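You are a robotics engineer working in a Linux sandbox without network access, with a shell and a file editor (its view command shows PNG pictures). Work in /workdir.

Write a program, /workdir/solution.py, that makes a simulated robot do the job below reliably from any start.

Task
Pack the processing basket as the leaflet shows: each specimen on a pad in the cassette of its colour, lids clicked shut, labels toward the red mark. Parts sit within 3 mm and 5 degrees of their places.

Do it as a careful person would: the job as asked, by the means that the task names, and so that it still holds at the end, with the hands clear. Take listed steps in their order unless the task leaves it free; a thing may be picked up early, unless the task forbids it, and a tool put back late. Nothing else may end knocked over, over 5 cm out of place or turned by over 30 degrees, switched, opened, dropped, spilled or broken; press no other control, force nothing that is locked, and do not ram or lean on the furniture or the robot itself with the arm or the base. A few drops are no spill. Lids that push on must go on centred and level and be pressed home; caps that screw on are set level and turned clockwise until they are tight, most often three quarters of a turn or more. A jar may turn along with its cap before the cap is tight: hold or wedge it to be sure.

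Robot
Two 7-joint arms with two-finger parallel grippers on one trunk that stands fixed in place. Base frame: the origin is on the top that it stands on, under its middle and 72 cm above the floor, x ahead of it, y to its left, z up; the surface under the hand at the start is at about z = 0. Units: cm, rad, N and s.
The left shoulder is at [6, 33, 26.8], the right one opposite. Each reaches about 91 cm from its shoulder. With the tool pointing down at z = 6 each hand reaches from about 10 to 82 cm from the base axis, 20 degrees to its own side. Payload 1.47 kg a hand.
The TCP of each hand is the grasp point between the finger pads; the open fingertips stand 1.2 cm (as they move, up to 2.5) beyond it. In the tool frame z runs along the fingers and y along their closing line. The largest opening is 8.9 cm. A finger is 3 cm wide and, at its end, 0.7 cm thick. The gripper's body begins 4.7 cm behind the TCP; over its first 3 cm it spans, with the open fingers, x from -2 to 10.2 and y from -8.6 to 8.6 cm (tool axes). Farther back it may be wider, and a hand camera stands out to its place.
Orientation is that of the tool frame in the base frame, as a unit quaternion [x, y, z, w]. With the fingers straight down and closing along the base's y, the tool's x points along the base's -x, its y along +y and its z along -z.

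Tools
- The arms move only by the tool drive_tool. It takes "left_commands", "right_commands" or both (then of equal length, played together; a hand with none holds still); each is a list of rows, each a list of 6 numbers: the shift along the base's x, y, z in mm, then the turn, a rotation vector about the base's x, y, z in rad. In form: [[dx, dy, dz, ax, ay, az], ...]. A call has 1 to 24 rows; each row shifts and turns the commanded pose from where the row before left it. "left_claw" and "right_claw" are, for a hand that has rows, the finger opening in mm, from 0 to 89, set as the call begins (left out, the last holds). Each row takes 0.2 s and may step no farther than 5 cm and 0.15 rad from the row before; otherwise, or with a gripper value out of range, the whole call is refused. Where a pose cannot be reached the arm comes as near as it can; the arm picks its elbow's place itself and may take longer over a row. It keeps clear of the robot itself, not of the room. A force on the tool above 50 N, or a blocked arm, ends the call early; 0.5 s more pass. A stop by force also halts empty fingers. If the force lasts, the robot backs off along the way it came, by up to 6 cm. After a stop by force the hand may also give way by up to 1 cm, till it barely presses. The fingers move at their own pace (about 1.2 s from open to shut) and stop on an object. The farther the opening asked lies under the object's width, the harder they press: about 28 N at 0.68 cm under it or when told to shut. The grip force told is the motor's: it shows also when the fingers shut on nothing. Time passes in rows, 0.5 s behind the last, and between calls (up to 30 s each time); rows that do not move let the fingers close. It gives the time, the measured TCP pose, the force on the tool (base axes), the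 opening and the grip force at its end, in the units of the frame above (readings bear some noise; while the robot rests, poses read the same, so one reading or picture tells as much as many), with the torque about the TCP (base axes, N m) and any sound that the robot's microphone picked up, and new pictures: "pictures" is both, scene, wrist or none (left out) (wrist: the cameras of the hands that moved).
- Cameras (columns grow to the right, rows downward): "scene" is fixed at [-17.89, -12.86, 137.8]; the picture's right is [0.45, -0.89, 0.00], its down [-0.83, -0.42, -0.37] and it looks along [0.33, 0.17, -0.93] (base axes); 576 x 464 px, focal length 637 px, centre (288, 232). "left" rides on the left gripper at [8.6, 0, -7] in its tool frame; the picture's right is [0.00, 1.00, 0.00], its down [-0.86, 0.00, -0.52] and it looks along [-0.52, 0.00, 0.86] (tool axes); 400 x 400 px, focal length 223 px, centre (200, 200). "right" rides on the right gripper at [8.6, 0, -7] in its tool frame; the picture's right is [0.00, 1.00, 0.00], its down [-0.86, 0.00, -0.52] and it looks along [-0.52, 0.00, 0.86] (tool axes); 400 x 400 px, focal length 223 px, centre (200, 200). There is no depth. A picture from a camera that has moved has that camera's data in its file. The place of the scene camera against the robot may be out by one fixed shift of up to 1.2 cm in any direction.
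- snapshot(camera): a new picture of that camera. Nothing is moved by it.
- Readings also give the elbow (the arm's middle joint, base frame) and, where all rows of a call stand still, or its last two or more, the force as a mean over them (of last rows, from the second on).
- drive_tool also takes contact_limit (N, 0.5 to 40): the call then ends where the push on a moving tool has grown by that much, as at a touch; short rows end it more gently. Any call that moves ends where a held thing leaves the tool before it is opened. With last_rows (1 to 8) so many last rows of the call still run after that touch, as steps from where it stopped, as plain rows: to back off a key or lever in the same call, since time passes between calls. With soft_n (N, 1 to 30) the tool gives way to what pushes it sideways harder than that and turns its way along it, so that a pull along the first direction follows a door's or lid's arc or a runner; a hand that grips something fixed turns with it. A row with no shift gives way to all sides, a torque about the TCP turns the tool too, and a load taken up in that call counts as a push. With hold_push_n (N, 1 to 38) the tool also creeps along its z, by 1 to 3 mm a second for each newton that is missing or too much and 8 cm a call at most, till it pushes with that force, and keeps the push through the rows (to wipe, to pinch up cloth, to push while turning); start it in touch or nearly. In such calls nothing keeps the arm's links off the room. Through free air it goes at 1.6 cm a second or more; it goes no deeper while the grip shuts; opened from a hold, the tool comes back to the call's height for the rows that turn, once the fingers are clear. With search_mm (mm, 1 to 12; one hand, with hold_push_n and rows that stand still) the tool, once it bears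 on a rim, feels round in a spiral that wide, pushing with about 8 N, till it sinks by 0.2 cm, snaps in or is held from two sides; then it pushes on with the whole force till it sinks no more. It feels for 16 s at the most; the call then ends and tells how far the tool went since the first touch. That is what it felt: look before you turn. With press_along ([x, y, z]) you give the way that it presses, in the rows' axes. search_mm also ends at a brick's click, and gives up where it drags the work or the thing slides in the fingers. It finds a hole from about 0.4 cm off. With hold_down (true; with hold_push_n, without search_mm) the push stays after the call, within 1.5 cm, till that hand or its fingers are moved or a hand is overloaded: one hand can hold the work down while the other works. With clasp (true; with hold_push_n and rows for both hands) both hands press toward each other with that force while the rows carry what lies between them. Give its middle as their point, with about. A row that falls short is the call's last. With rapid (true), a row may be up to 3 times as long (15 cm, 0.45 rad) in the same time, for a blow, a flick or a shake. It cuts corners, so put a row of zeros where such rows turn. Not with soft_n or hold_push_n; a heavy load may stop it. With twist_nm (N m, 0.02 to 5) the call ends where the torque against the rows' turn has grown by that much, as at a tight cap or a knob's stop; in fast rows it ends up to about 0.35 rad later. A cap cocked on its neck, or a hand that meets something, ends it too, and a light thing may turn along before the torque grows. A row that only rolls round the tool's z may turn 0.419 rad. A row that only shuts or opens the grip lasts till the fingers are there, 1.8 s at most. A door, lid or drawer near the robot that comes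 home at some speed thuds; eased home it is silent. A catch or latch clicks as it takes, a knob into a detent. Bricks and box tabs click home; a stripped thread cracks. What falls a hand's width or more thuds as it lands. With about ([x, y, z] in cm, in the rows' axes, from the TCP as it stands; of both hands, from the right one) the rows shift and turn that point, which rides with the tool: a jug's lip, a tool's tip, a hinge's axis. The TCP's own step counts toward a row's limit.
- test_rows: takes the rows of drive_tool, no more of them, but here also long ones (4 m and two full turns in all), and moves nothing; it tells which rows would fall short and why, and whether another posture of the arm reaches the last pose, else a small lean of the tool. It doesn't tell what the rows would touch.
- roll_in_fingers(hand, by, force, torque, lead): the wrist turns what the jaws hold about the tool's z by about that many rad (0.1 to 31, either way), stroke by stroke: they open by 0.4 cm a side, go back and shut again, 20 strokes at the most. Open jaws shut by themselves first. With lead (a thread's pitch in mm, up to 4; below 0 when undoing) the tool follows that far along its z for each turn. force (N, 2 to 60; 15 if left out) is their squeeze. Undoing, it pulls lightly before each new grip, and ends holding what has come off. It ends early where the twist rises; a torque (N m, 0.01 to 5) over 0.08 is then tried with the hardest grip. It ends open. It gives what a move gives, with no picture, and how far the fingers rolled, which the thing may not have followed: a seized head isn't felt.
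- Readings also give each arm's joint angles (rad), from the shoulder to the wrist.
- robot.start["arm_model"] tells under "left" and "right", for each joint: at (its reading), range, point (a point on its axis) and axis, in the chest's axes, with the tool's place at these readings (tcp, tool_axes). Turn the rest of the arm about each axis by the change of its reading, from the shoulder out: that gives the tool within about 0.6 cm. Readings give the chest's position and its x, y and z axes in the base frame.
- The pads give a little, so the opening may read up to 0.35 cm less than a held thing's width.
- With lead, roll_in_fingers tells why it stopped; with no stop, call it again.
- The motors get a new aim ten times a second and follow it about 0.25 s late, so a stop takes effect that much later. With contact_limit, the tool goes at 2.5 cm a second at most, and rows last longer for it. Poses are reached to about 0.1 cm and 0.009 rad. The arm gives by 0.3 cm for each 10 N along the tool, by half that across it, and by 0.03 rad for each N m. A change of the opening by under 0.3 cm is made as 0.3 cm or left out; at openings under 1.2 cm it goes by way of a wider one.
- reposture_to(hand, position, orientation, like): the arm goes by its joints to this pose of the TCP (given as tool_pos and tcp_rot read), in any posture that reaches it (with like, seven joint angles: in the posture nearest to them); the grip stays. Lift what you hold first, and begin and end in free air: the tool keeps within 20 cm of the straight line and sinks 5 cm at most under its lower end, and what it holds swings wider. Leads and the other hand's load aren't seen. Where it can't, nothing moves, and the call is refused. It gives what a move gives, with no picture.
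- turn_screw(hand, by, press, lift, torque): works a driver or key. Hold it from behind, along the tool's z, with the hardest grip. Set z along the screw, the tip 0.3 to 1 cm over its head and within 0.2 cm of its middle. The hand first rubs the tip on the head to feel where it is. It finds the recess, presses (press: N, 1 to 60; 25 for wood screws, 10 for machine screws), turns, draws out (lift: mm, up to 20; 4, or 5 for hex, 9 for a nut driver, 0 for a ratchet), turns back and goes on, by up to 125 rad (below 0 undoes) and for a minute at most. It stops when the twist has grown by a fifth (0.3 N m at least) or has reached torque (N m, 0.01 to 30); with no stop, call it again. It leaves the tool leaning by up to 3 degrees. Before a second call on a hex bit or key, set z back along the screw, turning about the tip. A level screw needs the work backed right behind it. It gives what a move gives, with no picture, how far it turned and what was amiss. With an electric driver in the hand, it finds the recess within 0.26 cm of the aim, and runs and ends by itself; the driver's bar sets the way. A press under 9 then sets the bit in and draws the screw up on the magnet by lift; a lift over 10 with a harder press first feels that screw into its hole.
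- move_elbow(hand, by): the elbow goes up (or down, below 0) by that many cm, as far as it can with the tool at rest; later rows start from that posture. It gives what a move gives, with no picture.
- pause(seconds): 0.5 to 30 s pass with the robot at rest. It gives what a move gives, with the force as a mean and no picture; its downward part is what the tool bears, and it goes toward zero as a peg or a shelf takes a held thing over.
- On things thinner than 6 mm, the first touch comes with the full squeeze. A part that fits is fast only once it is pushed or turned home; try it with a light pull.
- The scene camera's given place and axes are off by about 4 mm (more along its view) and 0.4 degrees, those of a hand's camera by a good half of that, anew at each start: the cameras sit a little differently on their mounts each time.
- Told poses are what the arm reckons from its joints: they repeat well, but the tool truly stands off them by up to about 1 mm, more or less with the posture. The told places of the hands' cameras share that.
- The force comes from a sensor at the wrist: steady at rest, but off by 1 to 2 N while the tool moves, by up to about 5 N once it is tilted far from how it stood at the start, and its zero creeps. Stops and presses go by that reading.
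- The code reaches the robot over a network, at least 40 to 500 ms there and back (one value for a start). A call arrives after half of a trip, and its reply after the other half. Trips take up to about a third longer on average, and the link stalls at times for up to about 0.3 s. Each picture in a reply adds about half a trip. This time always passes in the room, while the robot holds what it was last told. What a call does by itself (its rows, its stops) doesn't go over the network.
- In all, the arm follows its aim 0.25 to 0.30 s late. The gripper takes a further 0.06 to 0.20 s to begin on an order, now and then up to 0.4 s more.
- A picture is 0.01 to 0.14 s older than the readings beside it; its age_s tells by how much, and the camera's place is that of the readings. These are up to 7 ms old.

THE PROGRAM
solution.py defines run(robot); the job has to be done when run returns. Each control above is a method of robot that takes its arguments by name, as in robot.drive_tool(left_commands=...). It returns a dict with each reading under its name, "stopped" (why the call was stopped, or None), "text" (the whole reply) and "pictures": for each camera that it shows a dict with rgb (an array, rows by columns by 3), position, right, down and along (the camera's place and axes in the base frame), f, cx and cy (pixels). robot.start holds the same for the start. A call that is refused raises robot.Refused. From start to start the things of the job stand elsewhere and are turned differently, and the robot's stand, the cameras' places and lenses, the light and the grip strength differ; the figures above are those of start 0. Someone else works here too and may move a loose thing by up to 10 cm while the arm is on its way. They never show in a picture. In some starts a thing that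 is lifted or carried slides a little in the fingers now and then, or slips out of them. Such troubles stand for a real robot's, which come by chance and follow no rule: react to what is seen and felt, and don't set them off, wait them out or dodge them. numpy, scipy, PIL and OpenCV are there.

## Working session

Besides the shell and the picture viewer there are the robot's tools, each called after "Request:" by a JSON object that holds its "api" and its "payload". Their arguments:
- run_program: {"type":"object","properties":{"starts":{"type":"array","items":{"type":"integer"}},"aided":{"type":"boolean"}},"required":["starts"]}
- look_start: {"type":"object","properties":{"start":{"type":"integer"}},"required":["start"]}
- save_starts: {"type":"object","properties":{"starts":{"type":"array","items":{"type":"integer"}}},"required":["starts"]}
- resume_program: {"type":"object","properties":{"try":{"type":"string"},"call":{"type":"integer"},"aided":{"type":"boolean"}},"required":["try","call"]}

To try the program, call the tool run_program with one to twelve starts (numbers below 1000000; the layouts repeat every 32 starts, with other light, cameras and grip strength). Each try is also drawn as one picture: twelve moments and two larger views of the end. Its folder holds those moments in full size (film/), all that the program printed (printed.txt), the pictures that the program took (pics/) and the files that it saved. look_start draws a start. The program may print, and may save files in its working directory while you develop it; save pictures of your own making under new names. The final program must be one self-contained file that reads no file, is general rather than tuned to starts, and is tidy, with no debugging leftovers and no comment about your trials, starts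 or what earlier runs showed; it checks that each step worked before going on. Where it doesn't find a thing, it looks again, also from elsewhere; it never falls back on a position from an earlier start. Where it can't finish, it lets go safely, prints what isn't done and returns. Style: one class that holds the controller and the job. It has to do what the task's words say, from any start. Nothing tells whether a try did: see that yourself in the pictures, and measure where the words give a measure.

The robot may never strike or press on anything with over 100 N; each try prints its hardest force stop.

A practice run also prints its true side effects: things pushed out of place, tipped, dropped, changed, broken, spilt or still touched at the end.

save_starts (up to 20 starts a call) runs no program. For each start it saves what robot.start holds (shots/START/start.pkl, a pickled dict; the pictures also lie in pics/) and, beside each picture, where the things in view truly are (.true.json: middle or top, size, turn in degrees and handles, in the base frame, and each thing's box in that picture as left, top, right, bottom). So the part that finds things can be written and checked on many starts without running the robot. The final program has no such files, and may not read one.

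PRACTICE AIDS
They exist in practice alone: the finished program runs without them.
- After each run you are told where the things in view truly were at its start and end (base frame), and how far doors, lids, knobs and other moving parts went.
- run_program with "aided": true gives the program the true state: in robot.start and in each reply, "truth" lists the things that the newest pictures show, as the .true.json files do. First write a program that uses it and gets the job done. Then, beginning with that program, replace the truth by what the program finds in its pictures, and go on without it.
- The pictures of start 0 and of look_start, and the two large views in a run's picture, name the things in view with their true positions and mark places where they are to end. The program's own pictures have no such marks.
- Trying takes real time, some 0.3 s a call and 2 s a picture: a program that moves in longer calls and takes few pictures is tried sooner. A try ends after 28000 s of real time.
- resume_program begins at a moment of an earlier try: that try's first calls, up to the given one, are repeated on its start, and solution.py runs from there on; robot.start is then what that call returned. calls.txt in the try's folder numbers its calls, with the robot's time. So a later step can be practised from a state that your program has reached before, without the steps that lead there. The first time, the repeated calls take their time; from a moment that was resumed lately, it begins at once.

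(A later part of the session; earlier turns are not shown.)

```bash
cd /workdir; ls; ls dev | head -80; wc -l dev/main.py; cat dev/ev.sh; cat dev/lg.sh; cat dev/debug.py
```

```text
dev
log.txt
pics
runs
shots
solution.py
start0
bias.py
blur.py
debug.py
e1.py
e10.py
e11.py
e12.py
e13.py
e14.py
e15.py
e16.py
e17.py
e18.py
e19.py
e2.py
e20.py
e21.py
e22.py
e23.py
e24.py
e25.py
e26.py
e27.py
e28.py
e29.py
e3.py
e30.py
e31.py
e32.py
e33.py
e4.py
e5.py
e6.py
e7.py
e8.py
e9.py
ed.py
elb.py
ev.sh
exp.py
exp1.py
exp2.py
geo.py
kin.py
leaf.py
lg.sh
lint.py
main.py
main_v1.py
main_v10.py
main_v11.py
main_v12.py
main_v13.py
main_v2.py
main_v3.py
main_v4.py
main_v5.py
main_v6.py
main_v7.py
main_v8.py
main_v9.py
mkresume.py
mont.py
motion.py
near.py
off.py
replay.py
shares.py
show.py
t10.py
t2.py
t3.py
t4.py
t5.py
t6.py
t7.py
t8.py
t9.py
t_cal.py
t_cas.py
1537 dev/main.py
#!/bin/bash
for d in /workdir/runs/$1_*; do echo "-- ${d##*start}"; grep "^\*" $d/log.txt | grep -v -E "calls|spots|set aside|hover #|around|refused .* False|True (9|10) \[|left the fingers" | cut -c3-128 | head -${2:-10}; done
#!/bin/bash
# lg.sh RUN FROMSTEP TOSTEP
sed -n "/^== $2/,/^== $3/p" /workdir/runs/$1/log.txt | grep -v REFUSED | sed 's/ q \[[^]]*\]//; s/stopped in row//; s/ ([a-z]* hand)//; s/ drive//' | cut -c1-150


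# ======== development harness ========
import pickle, time, traceback
np.set_printoptions(precision=2, suppress=True, linewidth=200)
LOG = open('log.txt', 'w')
def log(*a): print(*a, file=LOG, flush=True)
def loud(*a): log('*', *a)
def shout(*a): log('*', *a); print(*a)
def fmt(T): return '[%.2f %.2f %.2f y%.1f t%.1f]' % (*T[:3, 3], np.degrees(yaw_of(T)), np.degrees(tilt_of(T)))
NAMES = {'basket': 'processing', 'tier': 'upper tier', 'cover': 'basket cover', 'cassette': 'large cassette', 'lid': 'cassette lid', 'pad': 'biopsy', 'specimen': 'inked', 'upturned lid': 'cassette lid', 'upturned cassette': 'large cassette'}
class Spy:
    def __init__(s, robot): s.r = robot; s.Refused = robot.Refused; s.start = robot.start; s.n = 0; s.truth = None; s.pic = None; s.refused = 0
    def __getattr__(s, name):
        f = getattr(s.r, name)
        def call(**kw):
            try: r = f(**kw)
            except s.Refused as e:
                s.refused += 1; log('  #%d REFUSED' % s.n, name, str(e)[:60], kw.get('hand'), np.round(kw.get('position', 0), 1), np.round(kw.get('like', 0), 1), 'from', np.round(s.owner.joints(kw['hand']), 1) if 'hand' in kw else ''); raise
            s.n += 1
            if name == 'snapshot': s.truth = r.get('truth'); s.pic = r['pictures'][kw['camera']]
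            elif name == 'test_rows':
                if 'every row' not in r['text']: log('  #%d test' % s.n, r['text'][:150].replace('\n', ' '))
            else:
                h = kw.get('hand') or ('left' if 'left_commands' in kw else 'right')
                if name == 'move_elbow': log('  #%d elbow' % s.n, h, s.owner.state[h + '_elbow'], '->', r[h + '_elbow'], np.round(r[h + '_joint angles'], 1), 't', r['t'], r['text'][:70].replace('\n', ' '))
                if r['stopped'] or r.get('heard') or 'short' in r['text'] or h + '_claw' in kw or 'hold_push_n' in kw:
                    log('  #%d' % s.n, name[:5], h, 't', r['t'], r[h + '_tool_pos'], 'F', r[h + '_force'], 'w', r[h + '_width'], r[h + '_finger_force'], 'q', np.round(r[h + '_joint angles'], 1), r.get('heard') or '', (r['stopped'] or '').replace('the force on the tool changed by as much as was asked', 'TOUCH').split('; the commanded')[0][:140], r['text'][:200] if 'short' in r['text'] else '')
            return r
        return call
class Debug(BasketPacker):
    def __init__(s, robot):
        super().__init__(Spy(robot)); s.robot.owner = s; s.views = []; s.nv = 0; s.t0 = time.time(); s.lastfit = ''; s.seats = []; s.step = ''; s.events = []
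    def flush(s):
        if s.views: pickle.dump(s.views, open('views%03d.pkl' % (s.nv - len(s.views)), 'wb')); s.views = []
    def true(s, kind, pose):
        c = [t for t in s.robot.truth or [] if NAMES[kind] in t['name']]
        if not c: return ''
        t = min(c, key=lambda t: norm(np.array(t['centre']) - carry(pose, (0, 0, SHAPES[kind].size[2] / 2))))
        d = carry(pose, (0, 0, SHAPES[kind].size[2] / 2 if kind != 'basket' else 3.85)) - t['centre']
        return 'err %s yaw %.1f tilt %s' % (d, np.degrees(wrap(yaw_of(pose) - np.radians(t['yaw']), SHAPES[kind].period)), t['tilt'])
    def true_seat(s, kind, target):
        T = s.robot.truth or []
        c = [t for t in T if NAMES[kind] in t['name']]; b = [t for t in T if NAMES['basket'] in t['name']]
        if not c or not b: return None
        B = upright(*b[0]['centre'][:2], 0, np.radians(b[0]['yaw']))
        if abs(wrap(yaw_of(B) - yaw_of(s.basket))) > 1: return 'BASKET FLIPPED'
        G = B @ upright(np.sign(target[0, 3]) * 4.1 * (kind not in PLATES), CAVITY_Y * (kind in ('pad', 'specimen', 'lid')), target[2, 3] + SHAPES[kind].size[2] / 2)
        t = min(c, key=lambda t: norm(t['centre'] - G[:3, 3]))
        if norm(t['centre'] - G[:3, 3]) > 2.2: return None
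        return np.r_[carry(inv(G), t['centre']), np.degrees(wrap(np.radians(t['yaw']) - yaw_of(G), SHAPES[kind].period)) * (kind != 'specimen'), t['tilt']]
    def look(s, hand):
        v = super().look(hand); v.n = s.nv; s.nv += 1
        pic = dict(s.robot.pic); pic['rgb'] = cv2.imencode('.png', pic['rgb'])[1]
        s.views.append(dict(hand=hand, pic=pic, truth=s.robot.truth, state={k: x for k, x in s.state.items() if k.startswith(hand)}, mount=s.mount.get(hand), excess=dict(s.excess), call=s.robot.n, basket=s.basket, tray_yaw=s.tray_yaw, bench=s.bench,
                            packed=[(p.kind, p.colour, p.pose) for p in s.packed], sightings=[(p.kind, p.colour, p.pose) for p in s.sightings],
                            held=s.held and (s.held.kind, s.held.colour, s.held.pose), grasp=s.held and vars(s.held.grasp)))
        if len(s.views) >= 60: s.flush()
        return v
    def detect(s, view, item, centre, radius):
        r = super().detect(view, item, centre, radius); log('  v%d detect' % view.n, item.kind, item.colour, radius, [fmt(p) for p in r]); return r
    def inspect(s, view, item):
        r = super().inspect(view, item); (log if r else loud)('  v%d inspect' % view.n, s.step, r, fmt(item.pose), s.true(item.kind, item.pose), s.lastfit); return r
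    def examine(s, item):
        t = time.time(); p = item.pose; r = super().examine(item); loud('  v%d examine' % (s.nv - 1), s.step, fmt(p), '->', r and fmt(item.pose), 'UPTURNED' * (' ' in item.kind), s.true(item.kind, item.pose), '%ds' % (time.time() - t)); return r
    def hover(s, item, *a):
        t = time.time(); r = super().hover(item, *a)
        if r: h, g = item.hand, item.grasp; (log if g.proper else loud)('  hover #%d' % s.robot.n, s.step, h, g.spot, 'cost %.1f' % g.cost, fmt(s.aim[h]), np.round(s.joints(h), 1), '%ds' % (time.time() - t))
        else: loud('  hover FAILED #%d' % s.robot.n, s.step, fmt(item.pose), '%ds' % (time.time() - t))
        return r
    def close_on(s, *a):
        r = super().close_on(*a)
        if not r: loud('  close_on failed #%d' % s.robot.n, s.step, s.lastfit)
        return r
    def set_aside(s):
        item = s.held; super().set_aside(); loud('  set aside #%d' % s.robot.n, s.step, fmt(item.pose), item.astray and 'ASTRAY' or '')
    def find_spots(s, hand, item):
        if hand in item.spots: return
        t = time.time(); super().find_spots(hand, item); r = item.spots[hand]; loud('  v%d spots' % (s.nv - 1), s.step, hand, len(r), [fmt(p) for p in r[:1]], '%ds' % (time.time() - t))
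    def neighbours(s, *a):
        t = time.time(); r = super().neighbours(*a); (loud if r else log)('  around', [(p.kind, fmt(p.pose)) for p in r], '%ds' % (time.time() - t)); return r
    def make_room(s, *a):
        r = super().make_room(*a); loud('  make_room #%d' % s.robot.n, s.step, r); return r
    def glide(s, hand, *a):
        n = s.robot.refused; r = super().glide(hand, *a)
        if s.robot.refused > n and s.step: loud('  refused #%d' % s.robot.n, s.step, bool(s.held))
        return r
    def fit(s, views, *a, **k):
        r = super().fit(views, *a, **k); s.lastfit = '(%d/%d)' % (r.count, r.probes)
        if len(views) > 1 and a[2] is LOOSE and len(a) > 3: log('  v%d both' % views[1].n, fmt(r.pose), s.true(a[0][0].kind, r.pose), s.lastfit)
        return r
    def lock(s, *a, **k):
        r = super().lock(*a, **k); s.lastfit = '(%d/%d)' % (r.count, r.probes); return r
    def track_basket(s, view, *a, **k):
        before = s.basket; r = super().track_basket(view, *a, **k); (loud if apart(before, s.basket) > 1.5 and s.step else log)('  v%d basket' % view.n, r, fmt(s.basket), s.true('basket', s.basket), s.lastfit); return r
    def solve_mount(s, hand, *a):
        r = super().solve_mount(hand, *a); log('  mount', hand, r, s.mount[hand][:3, 3], turn_of(s.mount[hand]) * 1000, fmt(s.basket), s.true('basket', s.basket)); return r
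    def gauge(s, hand, v):
        super().gauge(hand, v); log('  gauge', hand, round(s.excess[hand], 3), s.mount[hand][:3, 3])
    def measure_hold(s, view, *a):
        r = super().measure_hold(view, *a); slip = s.held.pose @ s.held.grasp.pose
        (loud if tilt_of(slip) > 0.06 or norm(slip[:3, 3]) > 0.45 else log)('  v%d hold' % view.n, s.step, fmt(slip), s.true(r.kind, r.pose), s.lastfit); return r
    def lower(s, item, goal):
        n = s.robot.n; r = super().lower(item, goal); (log if r and s.robot.n - n < 9 else loud)('  lower', s.step, r, s.robot.n - n, (s.tool(item.hand) - s.release_pose(item, s.basket @ goal))[:3, 3]); return r
    def press(s, item, *a):
        r = super().press(item, *a); (log if r and item.kind == 'lid' else loud)('  press #%d' % s.robot.n, s.step, r); return r
    def slide(s, item, goal):
        loud('  slide #%d' % s.robot.n, s.step, fmt(inv(goal) @ item.pose), s.true_seat(item.kind, s.goal)); super().slide(item, goal)
    def view_seat(s, item):
        r = super().view_seat(item); (log if r else loud)('  v%d seat' % (s.nv - 1), s.step, r, fmt(s.offset(item, s.goal)), s.true(item.kind, item.pose), s.lastfit); return r
    def note(s, e):
        loud('SETBACK #%d v%d' % (s.robot.n, s.nv), s.step, e); s.events.append('%s %s' % (s.step, ' '.join(str(e).split()[2:5])))
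    def install(s, kind, colour, target):
        s.goal = target; s.step = '%d:%s' % (len(s.packed), kind); log('== %s %s #%d t=%s real=%d' % (s.step, colour, s.robot.n, s.state['t'], time.time() - s.t0))
        super().install(kind, colour, target)
        e = s.true_seat(kind, target); log('  TRUE', s.step, e); s.seats.append((s.step, e))
def run(robot):
    d = Debug(robot)
    try: d.run()
    except Exception: shout(traceback.format_exc()[-700:])
    E = [(k, e) for k, e in d.seats if e is not None]
    if d.events: print(d.events)
    if E and not any(isinstance(e, str) for _, e in E):
        print('worst true:', [(k, e.round(2).tolist()) for k, e in sorted(E, key=lambda x: -max(norm(x[1][:3]) / 0.3, abs(x[1][3]) / 5, x[1][4] / 5))[:2]])
    elif E: print(E[0])
    shout(np.array(list(d.excess.values())), 'calls', d.robot.n, 'refused', d.robot.refused, 'views', d.nv, 'real', int(time.time() - d.t0))
    d.flush()
```

```bash
cd /workdir; sed -n 1,520p dev/main.py
```

```text
"""Packs the processing basket: two tiers of cassettes, each with pad, specimen and lid, then the cover.

Lengths are in cm, angles in rad. A pose is a 4x4 matrix; a part's frame lies in the middle of its underside.
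"""
from contextlib import ExitStack, contextmanager, suppress
from itertools import islice, product, tee
from types import SimpleNamespace as Record

import cv2
import numpy as np
from numpy.linalg import inv, norm
from scipy.optimize import least_squares
from scipy.spatial.transform import Rotation


def frame(shift=(0, 0, 0), turn=(0, 0, 0)):
    pose = np.eye(4)
    pose[:3, :3] = cv2.Rodrigues(np.array(turn, float))[0]
    pose[:3, 3] = shift
    return pose


def upright(x, y, z, yaw=0.0):
    return frame((x, y, z), (0, 0, yaw))


def raised(pose, dz):
    return upright(0, 0, dz) @ pose


def at_height(pose, z):
    return raised(pose, z - pose[2, 3])


def levelled(pose):
    return upright(*pose[:3, 3], yaw_of(pose))


def carry(pose, points):
    return np.asarray(points) @ pose[:3, :3].T + pose[:3, 3]


def turn_of(pose):
    return Rotation.from_matrix(pose[:3, :3]).as_rotvec()


def yaw_of(pose):
    return np.arctan2(-pose[0, 1], pose[1, 1])


def lean_of(tool):
    return turn_of(inv(levelled(tool) @ DOWN) @ tool)


def tilt_of(pose):
    return np.arccos(min(1.0, abs(pose[2, 2])))


def apart(a, b):
    return norm(a[:2, 3] - b[:2, 3])


def best_of(matches):
    """The pose of the best among (score, pose) matches."""
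    return max(matches, key=lambda match: match[0])[1]


def distinct(matches, gap):
    """The (score, pose) matches that have no better one within the gap, the best first."""
    best = []
    for score, pose in sorted(matches, key=lambda match: -match[0]):
        if all(apart(pose, other) > gap for _, other in best):
            best.append((score, pose))
    return best


def wrap(angle, period=2 * np.pi):
    return (angle + period / 2) % period - period / 2


def finger_tip(opening):
    """How far the fingertips stand beyond the TCP: the fingers swing on 5.5 cm links."""
    return np.sqrt(5.5 ** 2 - (opening / 2 - 0.89) ** 2) - 3.0


def pierce(pose, boxes, points, rays):
    """For each box and each ray from a point: at which multiples of the ray it enters and leaves the box."""
    points, rays = carry(inv(pose), points), rays @ pose[:3, :3] + 1e-9
    crossings = (boxes.reshape(-1, 1, 3, 2) - points[..., None]) / rays[..., None]
    return crossings.min(3).max(2), crossings.max(3).min(2)


def cuts(pose, boxes, points, ends):
    """Which of the lines from points to ends run through a box."""
    enter, leave = pierce(pose, boxes, points, ends - points)
    return ((enter < leave) & (leave > 0.004) & (enter < 1)).any(0)


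def mirrored(*boxes):
    """Boxes (x0, x1, y0, y1, z0, z1) with their mirror images in x and y."""
    return sorted({(*sorted((a * x0, a * x1)), *sorted((b * y0, b * y1)), z0, z1)
                   for x0, x1, y0, y1, z0, z1 in boxes for a in (1, -1) for b in (1, -1)})


def holes(z):
    return [(side * (1.8 + 0.95 * i), 0.95 * j, z, 0.185, 0.185)
            for side in (-1, 1) for i in range(8) for j in range(-3, 4)]


def slots(y, z):
    return [(0.4 * i - 1.8, y + 1.8 * j, z, 0.075, 0.65) for i in range(10) for j in (-1, 0, 1)]


def rack(z):
    """Floor, walls and ribs of a tier whose floor lies at z."""
    return mirrored((-9.4, 9.4, -4.15, 4.15, z - 0.3, z - 0.02), (-9.4, 9.4, 3.85, 4.15, z, z + 2.25),
                    (9.1, 9.4, -4.15, 4.15, z, z + 2.25), (1.1, 1.4, 2.65, 3.85, z, z + 1.3),
                    (6.8, 7.1, 2.65, 3.85, z, z + 1.3))


def shape(size, solids, marks=(), hull=(), cell=0.2, step=6, period=np.pi, noise=0.3):
    """solids hide what lies behind them, marks are dark (x, y, z, half x, half y), hull gives the coloured outline;
    cell and step (degrees) set the grain of the coarse search, period is the turn after which it fits again,
    noise is the scatter of its marks or outline in pixels."""
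    return Record(size=np.array(size), solids=np.array(solids), marks=np.reshape(marks, (-1, 5)),
                  hull=np.reshape(hull, (-1, 3)), cell=cell, step=np.radians(step), period=period, noise=noise)


CASSETTE_SIDE = ((3.75, 0), (3.75, 1.7), (-2.45, 1.7), (-3.75, 0.35), (-3.75, 0))
SHAPES = {
    'basket': shape((18.8, 8.3, 4.0),
                    rack(1.8) + mirrored((-0.35, 0.35, 2.35, 3.05, 1.8, 7.7), (-9.9, 9.9, -4.8, 4.8, 0, 0.6)),
                    holes(1.8), cell=0.95 / 8, step=2),
    'tier': shape((18.8, 8.3, 2.6), rack(0.3), holes(0.3), cell=0.95 / 8, step=2),
    'cover': shape((18.8, 8.3, 2.8), [(-9.4, 9.4, -4.15, 4.15, 0, 0.28), (-2, 2, -0.65, 0.65, 0.3, 2.8)], holes(0.3),
                   cell=0.95 / 8, step=2),
    'cassette': shape((5.2, 7.5, 1.7),
                      [(2.3, 2.6, -2.45, 3.75, 0, 1.7), (-2.6, -2.3, -2.45, 3.75, 0, 1.7),
                       (-2.6, 2.6, 3.45, 3.75, 0, 1.7), (-2.6, 2.6, -2.45, -2.15, 0, 1.7),
                       (-2.6, 2.6, -3.1, -2.45, 0, 1.0), (-2.6, 2.6, -3.75, 3.75, 0, 0.18)], slots(0.65, 0.2),
                      [(x, y, z) for x in (-2.6, 2.6) for y, z in CASSETTE_SIDE], period=2 * np.pi),
    'lid': shape((5.2, 6.2, 0.6), [(-2.6, 2.6, -3.1, 3.1, 0.2, 0.58)], slots(0, 0.63), cell=0.1, step=3),
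    'pad': shape((4.4, 5.4, 0.4), [(-2.2, 2.2, -2.7, 2.7, 0, 0.4)],
                 hull=[(x, y, z) for x in (-2.2, 2.2) for y in (-2.7, 2.7) for z in (0.12, 0.4)], noise=0.5),
    'specimen': shape((3.8, 3.8, 0.7), [(-1.7, 1.7, -1.7, 1.7, 0, 0.7)],
                      hull=[(1.87 * np.cos(a), 1.87 * np.sin(a), z) for a in np.arange(24) * np.pi / 12
                            for z in (0, 0.7)], step=360, period=2 * np.pi, noise=1.5),
    'upturned cassette': shape((5.2, 7.5, 1.7), [(-2.6, 2.6, -3.75, 3.75, 0, 1.7)],
                               hull=[(x, y, 1.7 - z) for x in (-2.6, 2.6) for y, z in CASSETTE_SIDE]),
    'upturned lid': shape((5.2, 6.2, 0.3), [(-2.6, 2.6, -3.1, 3.1, 0, 0.3)],
                          hull=[(x, y, 0.3) for x in (-2.6, 2.6) for y in (-3.1, 3.1)]),
}
UPTURNED = {'cassette': 'upturned cassette', 'lid': 'upturned lid'}

# Hue (typical, from, to) and saturation (from, to).
COLOURS = {'orange': (24, 8, 36, 0.5, 2), 'yellow': (48, 36, 72, 0.45, 2), 'green': (135, 75, 168, 0.22, 2),
           'teal': (191, 170, 203, 0.3, 2), 'blue': (214, 203, 240, 0.28, 2), 'red': (358, 335, 372, 0.4, 2),
           'tan': (28, 8, 50, 0.17, 0.56)}

# across: the tool's yaw on the part; width and length of what the fingers hold; tips: fingertip height over the
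# underside; room: extra opening to come down with; squeeze: opening asked under the width; rests: heights of the
# table, a tray and the part's own stand; entry: height over its place where it is still clear of the basket;
# play: height under which it has gone in; press: height of the face to press or slide it home by.
GRIPS = {
    'cassette': Record(across=np.pi / 2, width=5.2, length=7.5, tips=0.7, room=0.7, squeeze=0.7, rests=(0, 0.4),
                       entry=2.9, play=1.1, press=0.2),
    'pad': Record(across=np.pi / 2, width=4.4, length=5.4, tips=0.15, room=1.0, squeeze=0.5, rests=(0, 0.4, 1.1),
                  entry=1.3, play=0.3, press=0.4),
    'specimen': Record(across=np.pi / 2, width=3.8, length=3.8, tips=0.25, room=1.2, squeeze=0.35,
                       rests=(0, 0.4, 0.9), entry=1.3, play=0.3, press=0.7),
    'lid': Record(across=np.pi / 2, width=5.2, length=6.2, tips=0.22, room=1.0, squeeze=0.7, rests=(0, 0.4, 1.1),
                  entry=1.3, play=0.3, press=0.7),
    'tier': Record(across=0, width=8.3, length=18.8, tips=1.1, room=0.6, squeeze=0.7, rests=(0, 0.4),
                   entry=4.6, play=3.0, press=0.3),
    'cover': Record(across=0, width=1.3, length=4.0, tips=1.1, room=1.4, squeeze=0.7, rests=(0, 0.4),
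                    entry=2.0, play=0.7, press=2.8),
    'upturned cassette': Record(across=np.pi / 2, width=5.2, length=7.5, tips=0.7, room=1.0, squeeze=0.7,
                                rests=(0, 0.4), press=1.7),
    'upturned lid': Record(across=np.pi / 2, width=5.2, length=6.2, tips=0.05, room=1.0, squeeze=0.7,
                           rests=(0, 0.4, 1.1), press=0.3),
}
INLAYS = ('pad', 'specimen')
PLATES = ('tier', 'cover')

# The leaflet's steps: kind, colour, and x and z of the place in the basket, whose red mark lies at -y.
# For what goes into or onto a cassette, z counts from that cassette's underside.
LEAFLET = [step
           for floor, colours, plate in ((1.8, ('yellow', 'green'), ('tier', None, 0, 4.0)),
                                         (4.3, ('blue', 'orange'), ('cover', None, 0, 6.6)))
           for step in [(kind, {'pad': 'teal', 'lid': None}.get(kind, colour), x, z)
                        for kind, z in (('cassette', floor), ('pad', 0.27), ('specimen', 0.67), ('lid', 1.4))
                        for colour, x in zip(colours, (-4.1, 4.1))] + [plate]]
CAVITY_Y = 0.65

HANDS = ('left', 'right')
DOWN = frame(turn=(0, np.pi, 0))
FLANK = ((0.7, 0), (1.1, 2.5), (1.5, 3.6), (2, 4.3), (2.6, 4.9), (3.2, 5.5), (3.8, 5.8))  # finger's back: out, up
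NUDGES = [(0, 0)] + [(0.085 * ring * np.sin(a), 0.085 * ring * np.cos(a))
                     for ring in (1, 2, 3) for half in np.arange(3 * ring) * np.pi / 3 / ring
                     for a in (half, half + np.pi)]
LEANS = (0, -0.2, 0.2, -0.35, 0.4, -0.6, 0.6, 0.8)
TRAVEL_Z = 13.0
BENCH = ((-31, 35), (-65, 43))  # the part of the table that is worked on: x and y about the middle between the trays
LEVEL = (1.0, 1.0, 0.06, 0.004, 0.004, 0.1)  # slack of a fit for what stands level at a known height
FIXED = (0.02, 0.02, 0.02, 0.004, 0.004, 0.004)
LOOSE = (1.0, 1.0, 0.6, 0.1, 0.1, 0.1)
ASKEW = (1.0, 1.0, 1.0, 0.3, 0.3, 0.3)


def part(kind, colour=None, pose=np.eye(4), astray=False, stuck=False):
    """astray: it may lie at any height and slant near the pose; stuck: it has to be taken away from there;
    lost: it was not found there; spots: where each hand could put it down; around: the loose parts next to it."""
    return Record(kind=kind, colour=colour, shape=SHAPES[kind], pose=pose, astray=astray, stuck=stuck, lost=False,
                  spots={}, around=[])


def traced(item):
    """A part as it is best fitted: by its marks if it has any, or else by its coloured outline."""
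    return [part(item.kind, None if len(item.shape.marks) else item.colour)]


def guises(kind, colour, pose=np.eye(4)):
    """The part right way up and, if it then looks different, upside down."""
    return [part(kind, colour, pose)] + ([part(UPTURNED[kind], colour or 'white', pose)] if kind in UPTURNED else [])


class Setback(Exception):
    """A step did not work."""


class BasketPacker:
    def __init__(self, robot):
        self.robot = robot
        self.state = dict(robot.start)
        self.arms = robot.start['arm_model']
        self.excess = dict.fromkeys(HANDS, 0.0)  # how far each hand truly stands over its told height
        self.aim = {hand: self.tool(hand) for hand in HANDS}
        self.mount = {hand: np.eye(4) for hand in HANDS}
        self.parked = set()
        self.barred = {hand: [] for hand in HANDS}
        self.held = None                # the part in the fingers; its pose is in the tool frame
        self.clicked = False            # whether the part last taken has snapped home
        self.bench = None
        self.basket = None
        self.packed = [part('basket')]  # poses in the basket's frame, from the bottom up
        self.sightings = []             # loose parts as last seen
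        self.tray_yaw = 0.0

    # ------------------------------------------------------------------ kinematics

    @staticmethod
    def other(hand):
        return HANDS[hand == 'left']

    def tool(self, hand):
        told = frame(self.state[hand + '_tool_pos'], Rotation.from_quat(self.state[hand + '_tcp_rot']).as_rotvec())
        return raised(told, self.excess[hand])

    def width(self, hand):
        return self.state[hand + '_width']

    def joints(self, hand):
        return np.array(self.state[hand + '_joint angles'])

    def polar(self, hand, pose):
        """Distance and bearing of a pose from the hand's shoulder."""
        x, y = pose[:2, 3] - self.arms[hand]['point'][0][:2]
        return np.hypot(x, y), np.arctan2(y, x)

    def outward(self, hand, distance, bearing, z):
        """The tool pointing down at a place about the shoulder, its camera away from it."""
        x, y, _ = self.arms[hand]['point'][0]
        return upright(x, y, z, bearing) @ upright(distance, 0, 0, np.pi) @ DOWN

    def twist(self, hand, pose):
        return wrap(yaw_of(pose) - self.polar(hand, pose)[1] - np.pi)

    def roll_sense(self, hand):
        arm = self.arms[hand]
        return -np.sign(np.dot(arm['axis'][6], arm['tool_axes'][2]))

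    def forward(self, hand, joints):
        arm = self.arms[hand]
        link, points, axes = frame(self.state['chest position']), [], []
        for point, axis, angle in zip(arm['point'], arm['axis'], joints - arm['at']):
            points.append(carry(link, point))
            axes.append(link[:3, :3] @ axis)
            link = link @ frame(point, np.multiply(axis, angle)) @ frame(np.negative(point))
        tool = frame(arm['tcp'])
        tool[:3, :3] = np.transpose(arm['tool_axes'])
        return link @ tool, np.array(points), np.array(axes)

    def inverse(self, hand, pose, joints):
        """Joint angles for the pose near the given ones, or None. The elbow is drawn inward near the walls and
        where the arm is folded tight; with the wrist turned over it goes to the side that spares the forearm's roll."""
        low, high = np.transpose(self.arms[hand]['range']) + [[0.02], [-0.02]]
        joints, wrist = np.clip(joints, low, high), self.wrist(joints)
        distance, bearing = self.polar(hand, pose)
        aside = upright(0, 0, 0, bearing)[:3, 1] * (wrist or -1) * self.roll_sense(hand)
        for count in range(40):
            tool, points, axes = self.forward(hand, joints)
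            offset = (points[3] - points[0]) @ aside
            lack = 10 - distance / 9 - offset if wrist else max(self.bulge(hand, points, axes), 22 - distance - offset)
            error = np.r_[(pose - tool)[:3, 3] / 30, turn_of(pose @ inv(tool)), lack / 30]
            if abs(error[:6]).max() < 2e-3:
                return joints
            elbow = np.cross(axes, points[3] - points) @ aside * (np.arange(7) < 3) * (count < 7 and lack != 0)
            jacobian = np.c_[np.cross(axes, tool[:3, 3] - points) / 30, axes, elbow / 30].T
            for _ in range(2):
                step = jacobian.T @ np.linalg.solve(jacobian @ jacobian.T + 1e-4 * np.eye(7), error)
                jacobian = jacobian * ~((joints <= low) & (step < 0) | (joints >= high) & (step > 0))
            joints = np.clip(joints + step / max(1, 2 * abs(step).max()), low, high)
        return None

    def posture(self, hand, pose, wrist):
        """Joint angles with the elbow up, or None. wrist is 0 for the usual posture and 1 or -1 for those
        with the wrist turned over, which reach closer to the shoulder."""
        sense, (distance, bearing) = self.roll_sense(hand), self.polar(hand, pose)
        aside = wrist * min(distance / 13, 2.6)
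        seed = (aside - sense * bearing, -0.5 * abs(wrist), -aside, 2.3, 2.6 * wrist, -0.8 if wrist else 0.8)
        roll = wrap(sense * (yaw_of(pose) - yaw_of(self.forward(hand, np.r_[seed, 0])[0])))
        for last in (roll, -roll)[:1 + (abs(roll) > 2.7)]:
            joints = self.inverse(hand, pose, seed + (last,))
            if joints is not None and self.wrist(joints) == wrist:
                return joints
        return None

    @staticmethod
    def wrist(joints):
        return int(np.sign(joints[4])) if joints[5] < 0 else 0

    def plans(self, hand, poses):
        """(strain, joint angles at the first pose) for each posture that serves all the poses, the easiest first.
        The wrist never turns over with a part in the fingers."""
        plans, now = [], self.wrist(self.joints(hand))
        for wrist in (now,) if self.held else (0, 1, -1):
            postures = [self.posture(hand, pose, wrist) for pose in poses]
            if all(joints is not None for joints in postures):
                strain = max(3 * abs(np.sin(joints[4] - 2.6 * wrist)) + 3 * max(0, 1.2 - joints[3])
                             + 4 * (abs(joints[0]) > 2.9) + (abs(joints[6]) > 2.9)
                             + self.bulge(hand, *self.forward(hand, joints)[1:]) / 3 for joints in postures)
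                plans.append((strain + 0.8 * abs(wrist) + 0.2 * (wrist != now), postures[0]))
        return sorted(plans, key=lambda plan: plan[0])

    def overhang(self, pose, points=((0, 0, 0), (10, 0, -6))):
        """How far points in a frame, or else the tool and its camera, stand out beyond the trays toward the walls."""
        return max(0, (carry(inv(self.bench) @ pose, points)[:, :2] - (40, 43)).max())

    def bulge(self, hand, points, axes):
        """The overhang of the elbow's housing, which sits on the arm's outer side."""
        return self.overhang(np.eye(4), [points[3] + 6.5 * self.roll_sense(hand) * axes[3]])

    def crowding(self, hand, pose):
        """How near the tool comes to the robot, the table and the walls; its camera is best on the robot's side."""
        own, other = (self.arms[side]['point'][0][:2] for side in (hand, self.other(hand)))
        back, camera = carry(pose, [(0, y, -8.5) for y in (0, -3, 3)])[:, :2], carry(pose, (10, 0, -6))[:2]
        lowest = carry(pose, [(x, y, -4.7) for x, y in ((10, -3), (10, 3), (-3, -7), (-3, 7))])[:, 2].min()
        room = min(norm(camera - post) for post in ((0, 0), own))
        if min(norm(back - own, axis=1).min() - 12.9, norm(back[0] - other) - 18, room - 9, lowest - 2.5) < 0 \
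                or pose[2, 2] > -0.6:
            return np.inf
        return ((max(0, 17 - room) + max(0, 28 - norm(back[0] - other))) / 2 + max(0, norm(back[0] - own) - 45) / 6
                + self.overhang(pose) / 2 + norm(camera) / 50 + 6 * tilt_of(pose) ** 2)

    def strain(self, hand, *poses):
        """How awkward it is for the hand to serve the poses with one posture."""
        crowding = sum(self.crowding(hand, pose) for pose in poses)
        plans = crowding < np.inf and self.plans(hand, poses)
        return crowding + plans[0][0] if plans else np.inf

    # ------------------------------------------------------------------ motion

    @staticmethod
    def between(start, goal, step=3.5):
        """Poses along a straight line."""
        shift, turn = (goal - start)[:3, 3], turn_of(goal @ inv(start))
        count = max(1, int(np.ceil(max(norm(shift) / step, norm(turn) / 0.14))))
        return [frame(start[:3, 3] + shift * k, turn * k) @ frame(turn=turn_of(start))
                for k in np.arange(1, count + 1) / count]

    def rows(self, hand, path):
        return [np.r_[(b - a)[:3, 3] * 10, turn_of(b @ inv(a))].tolist() for a, b in zip([self.aim[hand]] + path, path)]

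    def arrive(self, hand, reply, goal):
        """Takes in the reply to a move; False if it ended early."""
        self.state.update(reply)
        self.clicked |= 'snap' in (reply.get('heard') or '')
        self.parked.discard(hand)
        whole = not reply['stopped'] and 'short' not in reply['text']
        self.aim[hand] = goal if whole and goal is not None else self.tool(hand)
        self.check_hold(hand)
        return whole

    def drive(self, hand, path, **options):
        for first in range(0, len(path), 24):
            piece = path[first:first + 24]
            reply = self.robot.drive_tool(**{hand + '_commands': self.rows(hand, piece)}, **options)
            if not self.arrive(hand, reply, None if 'hold_push_n' in options else piece[-1]):
                return False
        return True

    def move(self, hand, *goals, step=3.5):
        path = [pose for a, b in zip((self.aim[hand], *goals), goals) for pose in self.between(a, b, step)]
        if not self.drive(hand, path + path[-1:]) and self.state['stopped']:
            raise Setback(f'the {hand} hand was stopped on its way')

    def feel(self, hand, goal, step=0.15, force=3):
        """Moves slowly to the goal; True if something is touched before, twice at the same place."""
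        touched = None
        while not self.drive(hand, self.between(self.aim[hand], goal, step), contact_limit=force):
            left = norm((goal - self.tool(hand))[:3, 3])
            if touched is not None and left > touched - 0.15:
                return True
            touched = left
        return False

    def set_opening(self, hand, opening):
        if abs(self.width(hand) - min(8.9, opening)) > 0.15:
            self.drive(hand, [self.aim[hand]], **{hand + '_claw': min(89.0, opening * 10)})

    def reachable(self, hand, path):
        rows = self.rows(hand, path)
        return not rows or 'fall short' not in self.robot.test_rows(**{hand + '_commands': rows})['text']

    def swing(self, hand, joints, goal=None):
        """Goes straight by the joints; False if that is refused or was blocked before."""
        if any(norm((joints - barred)[:6]) < 0.2 for barred in self.barred[hand]):
            return False
        goal = self.forward(hand, joints)[0] if goal is None else goal
        position = goal[:3, 3] - (0, 0, self.excess[hand])
        try:
            reply = self.robot.reposture_to(hand=hand, position=position.tolist(), like=joints.tolist(),
                                            orientation=Rotation.from_matrix(goal[:3, :3]).as_quat().tolist())
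        except self.robot.Refused:
            return False
        before = self.joints(hand)
        if not self.arrive(hand, reply, goal):
            if 'blocked' in reply['text']:
                self.barred[hand].append(joints)
                self.swing(hand, before)
            raise Setback(f'the {hand} hand was stopped on its way')
        return True

    def route(self, hand, start, end, depth=4):
        """Joint angles to pass between two postures, so that the tool neither tips nor sinks on its way."""
        poses = [self.forward(hand, joints)[0] for joints in np.linspace(start, end, 5)]
        course = np.array([(*lean_of(pose), pose[2, 3]) for pose in poses])
        even = np.linspace(course[0], course[-1], 5)
        if depth and (norm((course - even)[:, :3], axis=1).max() > (0.025 if self.held else 0.1)
                      or course[:, 3].min() < even[:, 3].min() - 0.5):
            level = at_height(levelled(poses[2]), max(course[2, 3], even[2, 3])) @ DOWN @ frame(turn=even[2, :3])
            if (middle := self.inverse(hand, level, (start + end) / 2)) is not None:
                return self.route(hand, start, middle, depth - 1) + [middle] + self.route(hand, middle, end, depth - 1)
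        return []

    def glide(self, hand, joints, goal=None):
        return all(self.swing(hand, way) for way in self.route(hand, self.joints(hand), joints)) \
            and self.swing(hand, joints, goal)

    def turn_wrist(self, hand, wrist):
        """Changes the wrist's posture in small steps near the shoulder, where the tool has room to swing."""
        while (now := self.wrist(self.joints(hand))) != wrist:
            gate = self.outward(hand, 22, np.clip(self.polar(hand, self.aim[hand])[1], -0.4, 0.4), TRAVEL_Z + 3)
            ends = [self.posture(hand, gate, side) for side in (now, 0 if now else wrist)]
            if not (self.glide(hand, ends[0]) and all(self.swing(hand, way) for way in np.linspace(*ends, 4)[1:])):
                return False
        return True

    def stand_off(self, hand, joints):
        """For a posture that leans or is close to the shoulder, goes to an upright one in which the hand can turn."""
        pose = self.forward(hand, joints)[0]
        distance, bearing = self.polar(hand, pose)
        if distance < 20 or tilt_of(pose) > 0.3:
            clear = self.outward(hand, np.clip(distance, 23, 52), bearing, pose[2, 3])
            if (joints := self.inverse(hand, clear @ upright(0, 0, 0, -self.twist(hand, pose)), joints)) is not None:
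                self.glide(hand, joints)

    def above(self, pose, least=0):
        """The tool drawn back along its axis until it is clear of everything."""
        height = TRAVEL_Z + 5 * tilt_of(pose) + 2 * bool(self.held and self.held.kind in PLATES)
        return pose @ upright(0, 0, -max(least, (height - pose[2, 3]) / np.cos(tilt_of(pose))))

    def centred(self, hand, pose):
        """The tool, turned as it is, at the position of a pose."""
        return frame((pose - self.aim[hand])[:3, 3]) @ self.aim[hand]

    def rise(self, hand, least=0):
        goal = self.above(self.aim[hand], least)
        if goal[2, 3] > self.aim[hand][2, 3] + 0.2:
            self.move(hand, goal)

    def travel(self, hand, goal, then=(), later=()):
        """Goes to a pose above everything, in a posture that also serves for the poses that follow then and later."""
        for _, joints in self.plans(hand, [goal, *then, *later]):
            self.rise(hand)
            if abs(joints - self.joints(hand))[4:].max() > 0.8:
                self.stand_off(hand, self.joints(hand))
                if not self.turn_wrist(hand, self.wrist(joints)):
                    continue
                self.stand_off(hand, joints)
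            if self.glide(hand, joints, goal) and self.reachable(hand, list(then)):
                return True
        return False

    def park(self, hand):
        """Takes the hand as far to its own side as the walls allow."""
        if hand not in self.parked:
            side = 1 if hand == 'left' else -1
            poses = [self.outward(hand, 26, side * bearing, 30) for bearing in np.arange(0.5, -0.6, -0.1)]
            self.travel(hand, min(poses, key=self.overhang))
            self.parked.add(hand)

    def make_way(self, hand):
        self.park(self.other(hand))

    # ------------------------------------------------------------------ pictures

    def look(self, camera):
        """A white-balanced picture with maps of its dark marks and its colours."""
        picture = self.robot.snapshot(camera=camera)['pictures'][camera]
```

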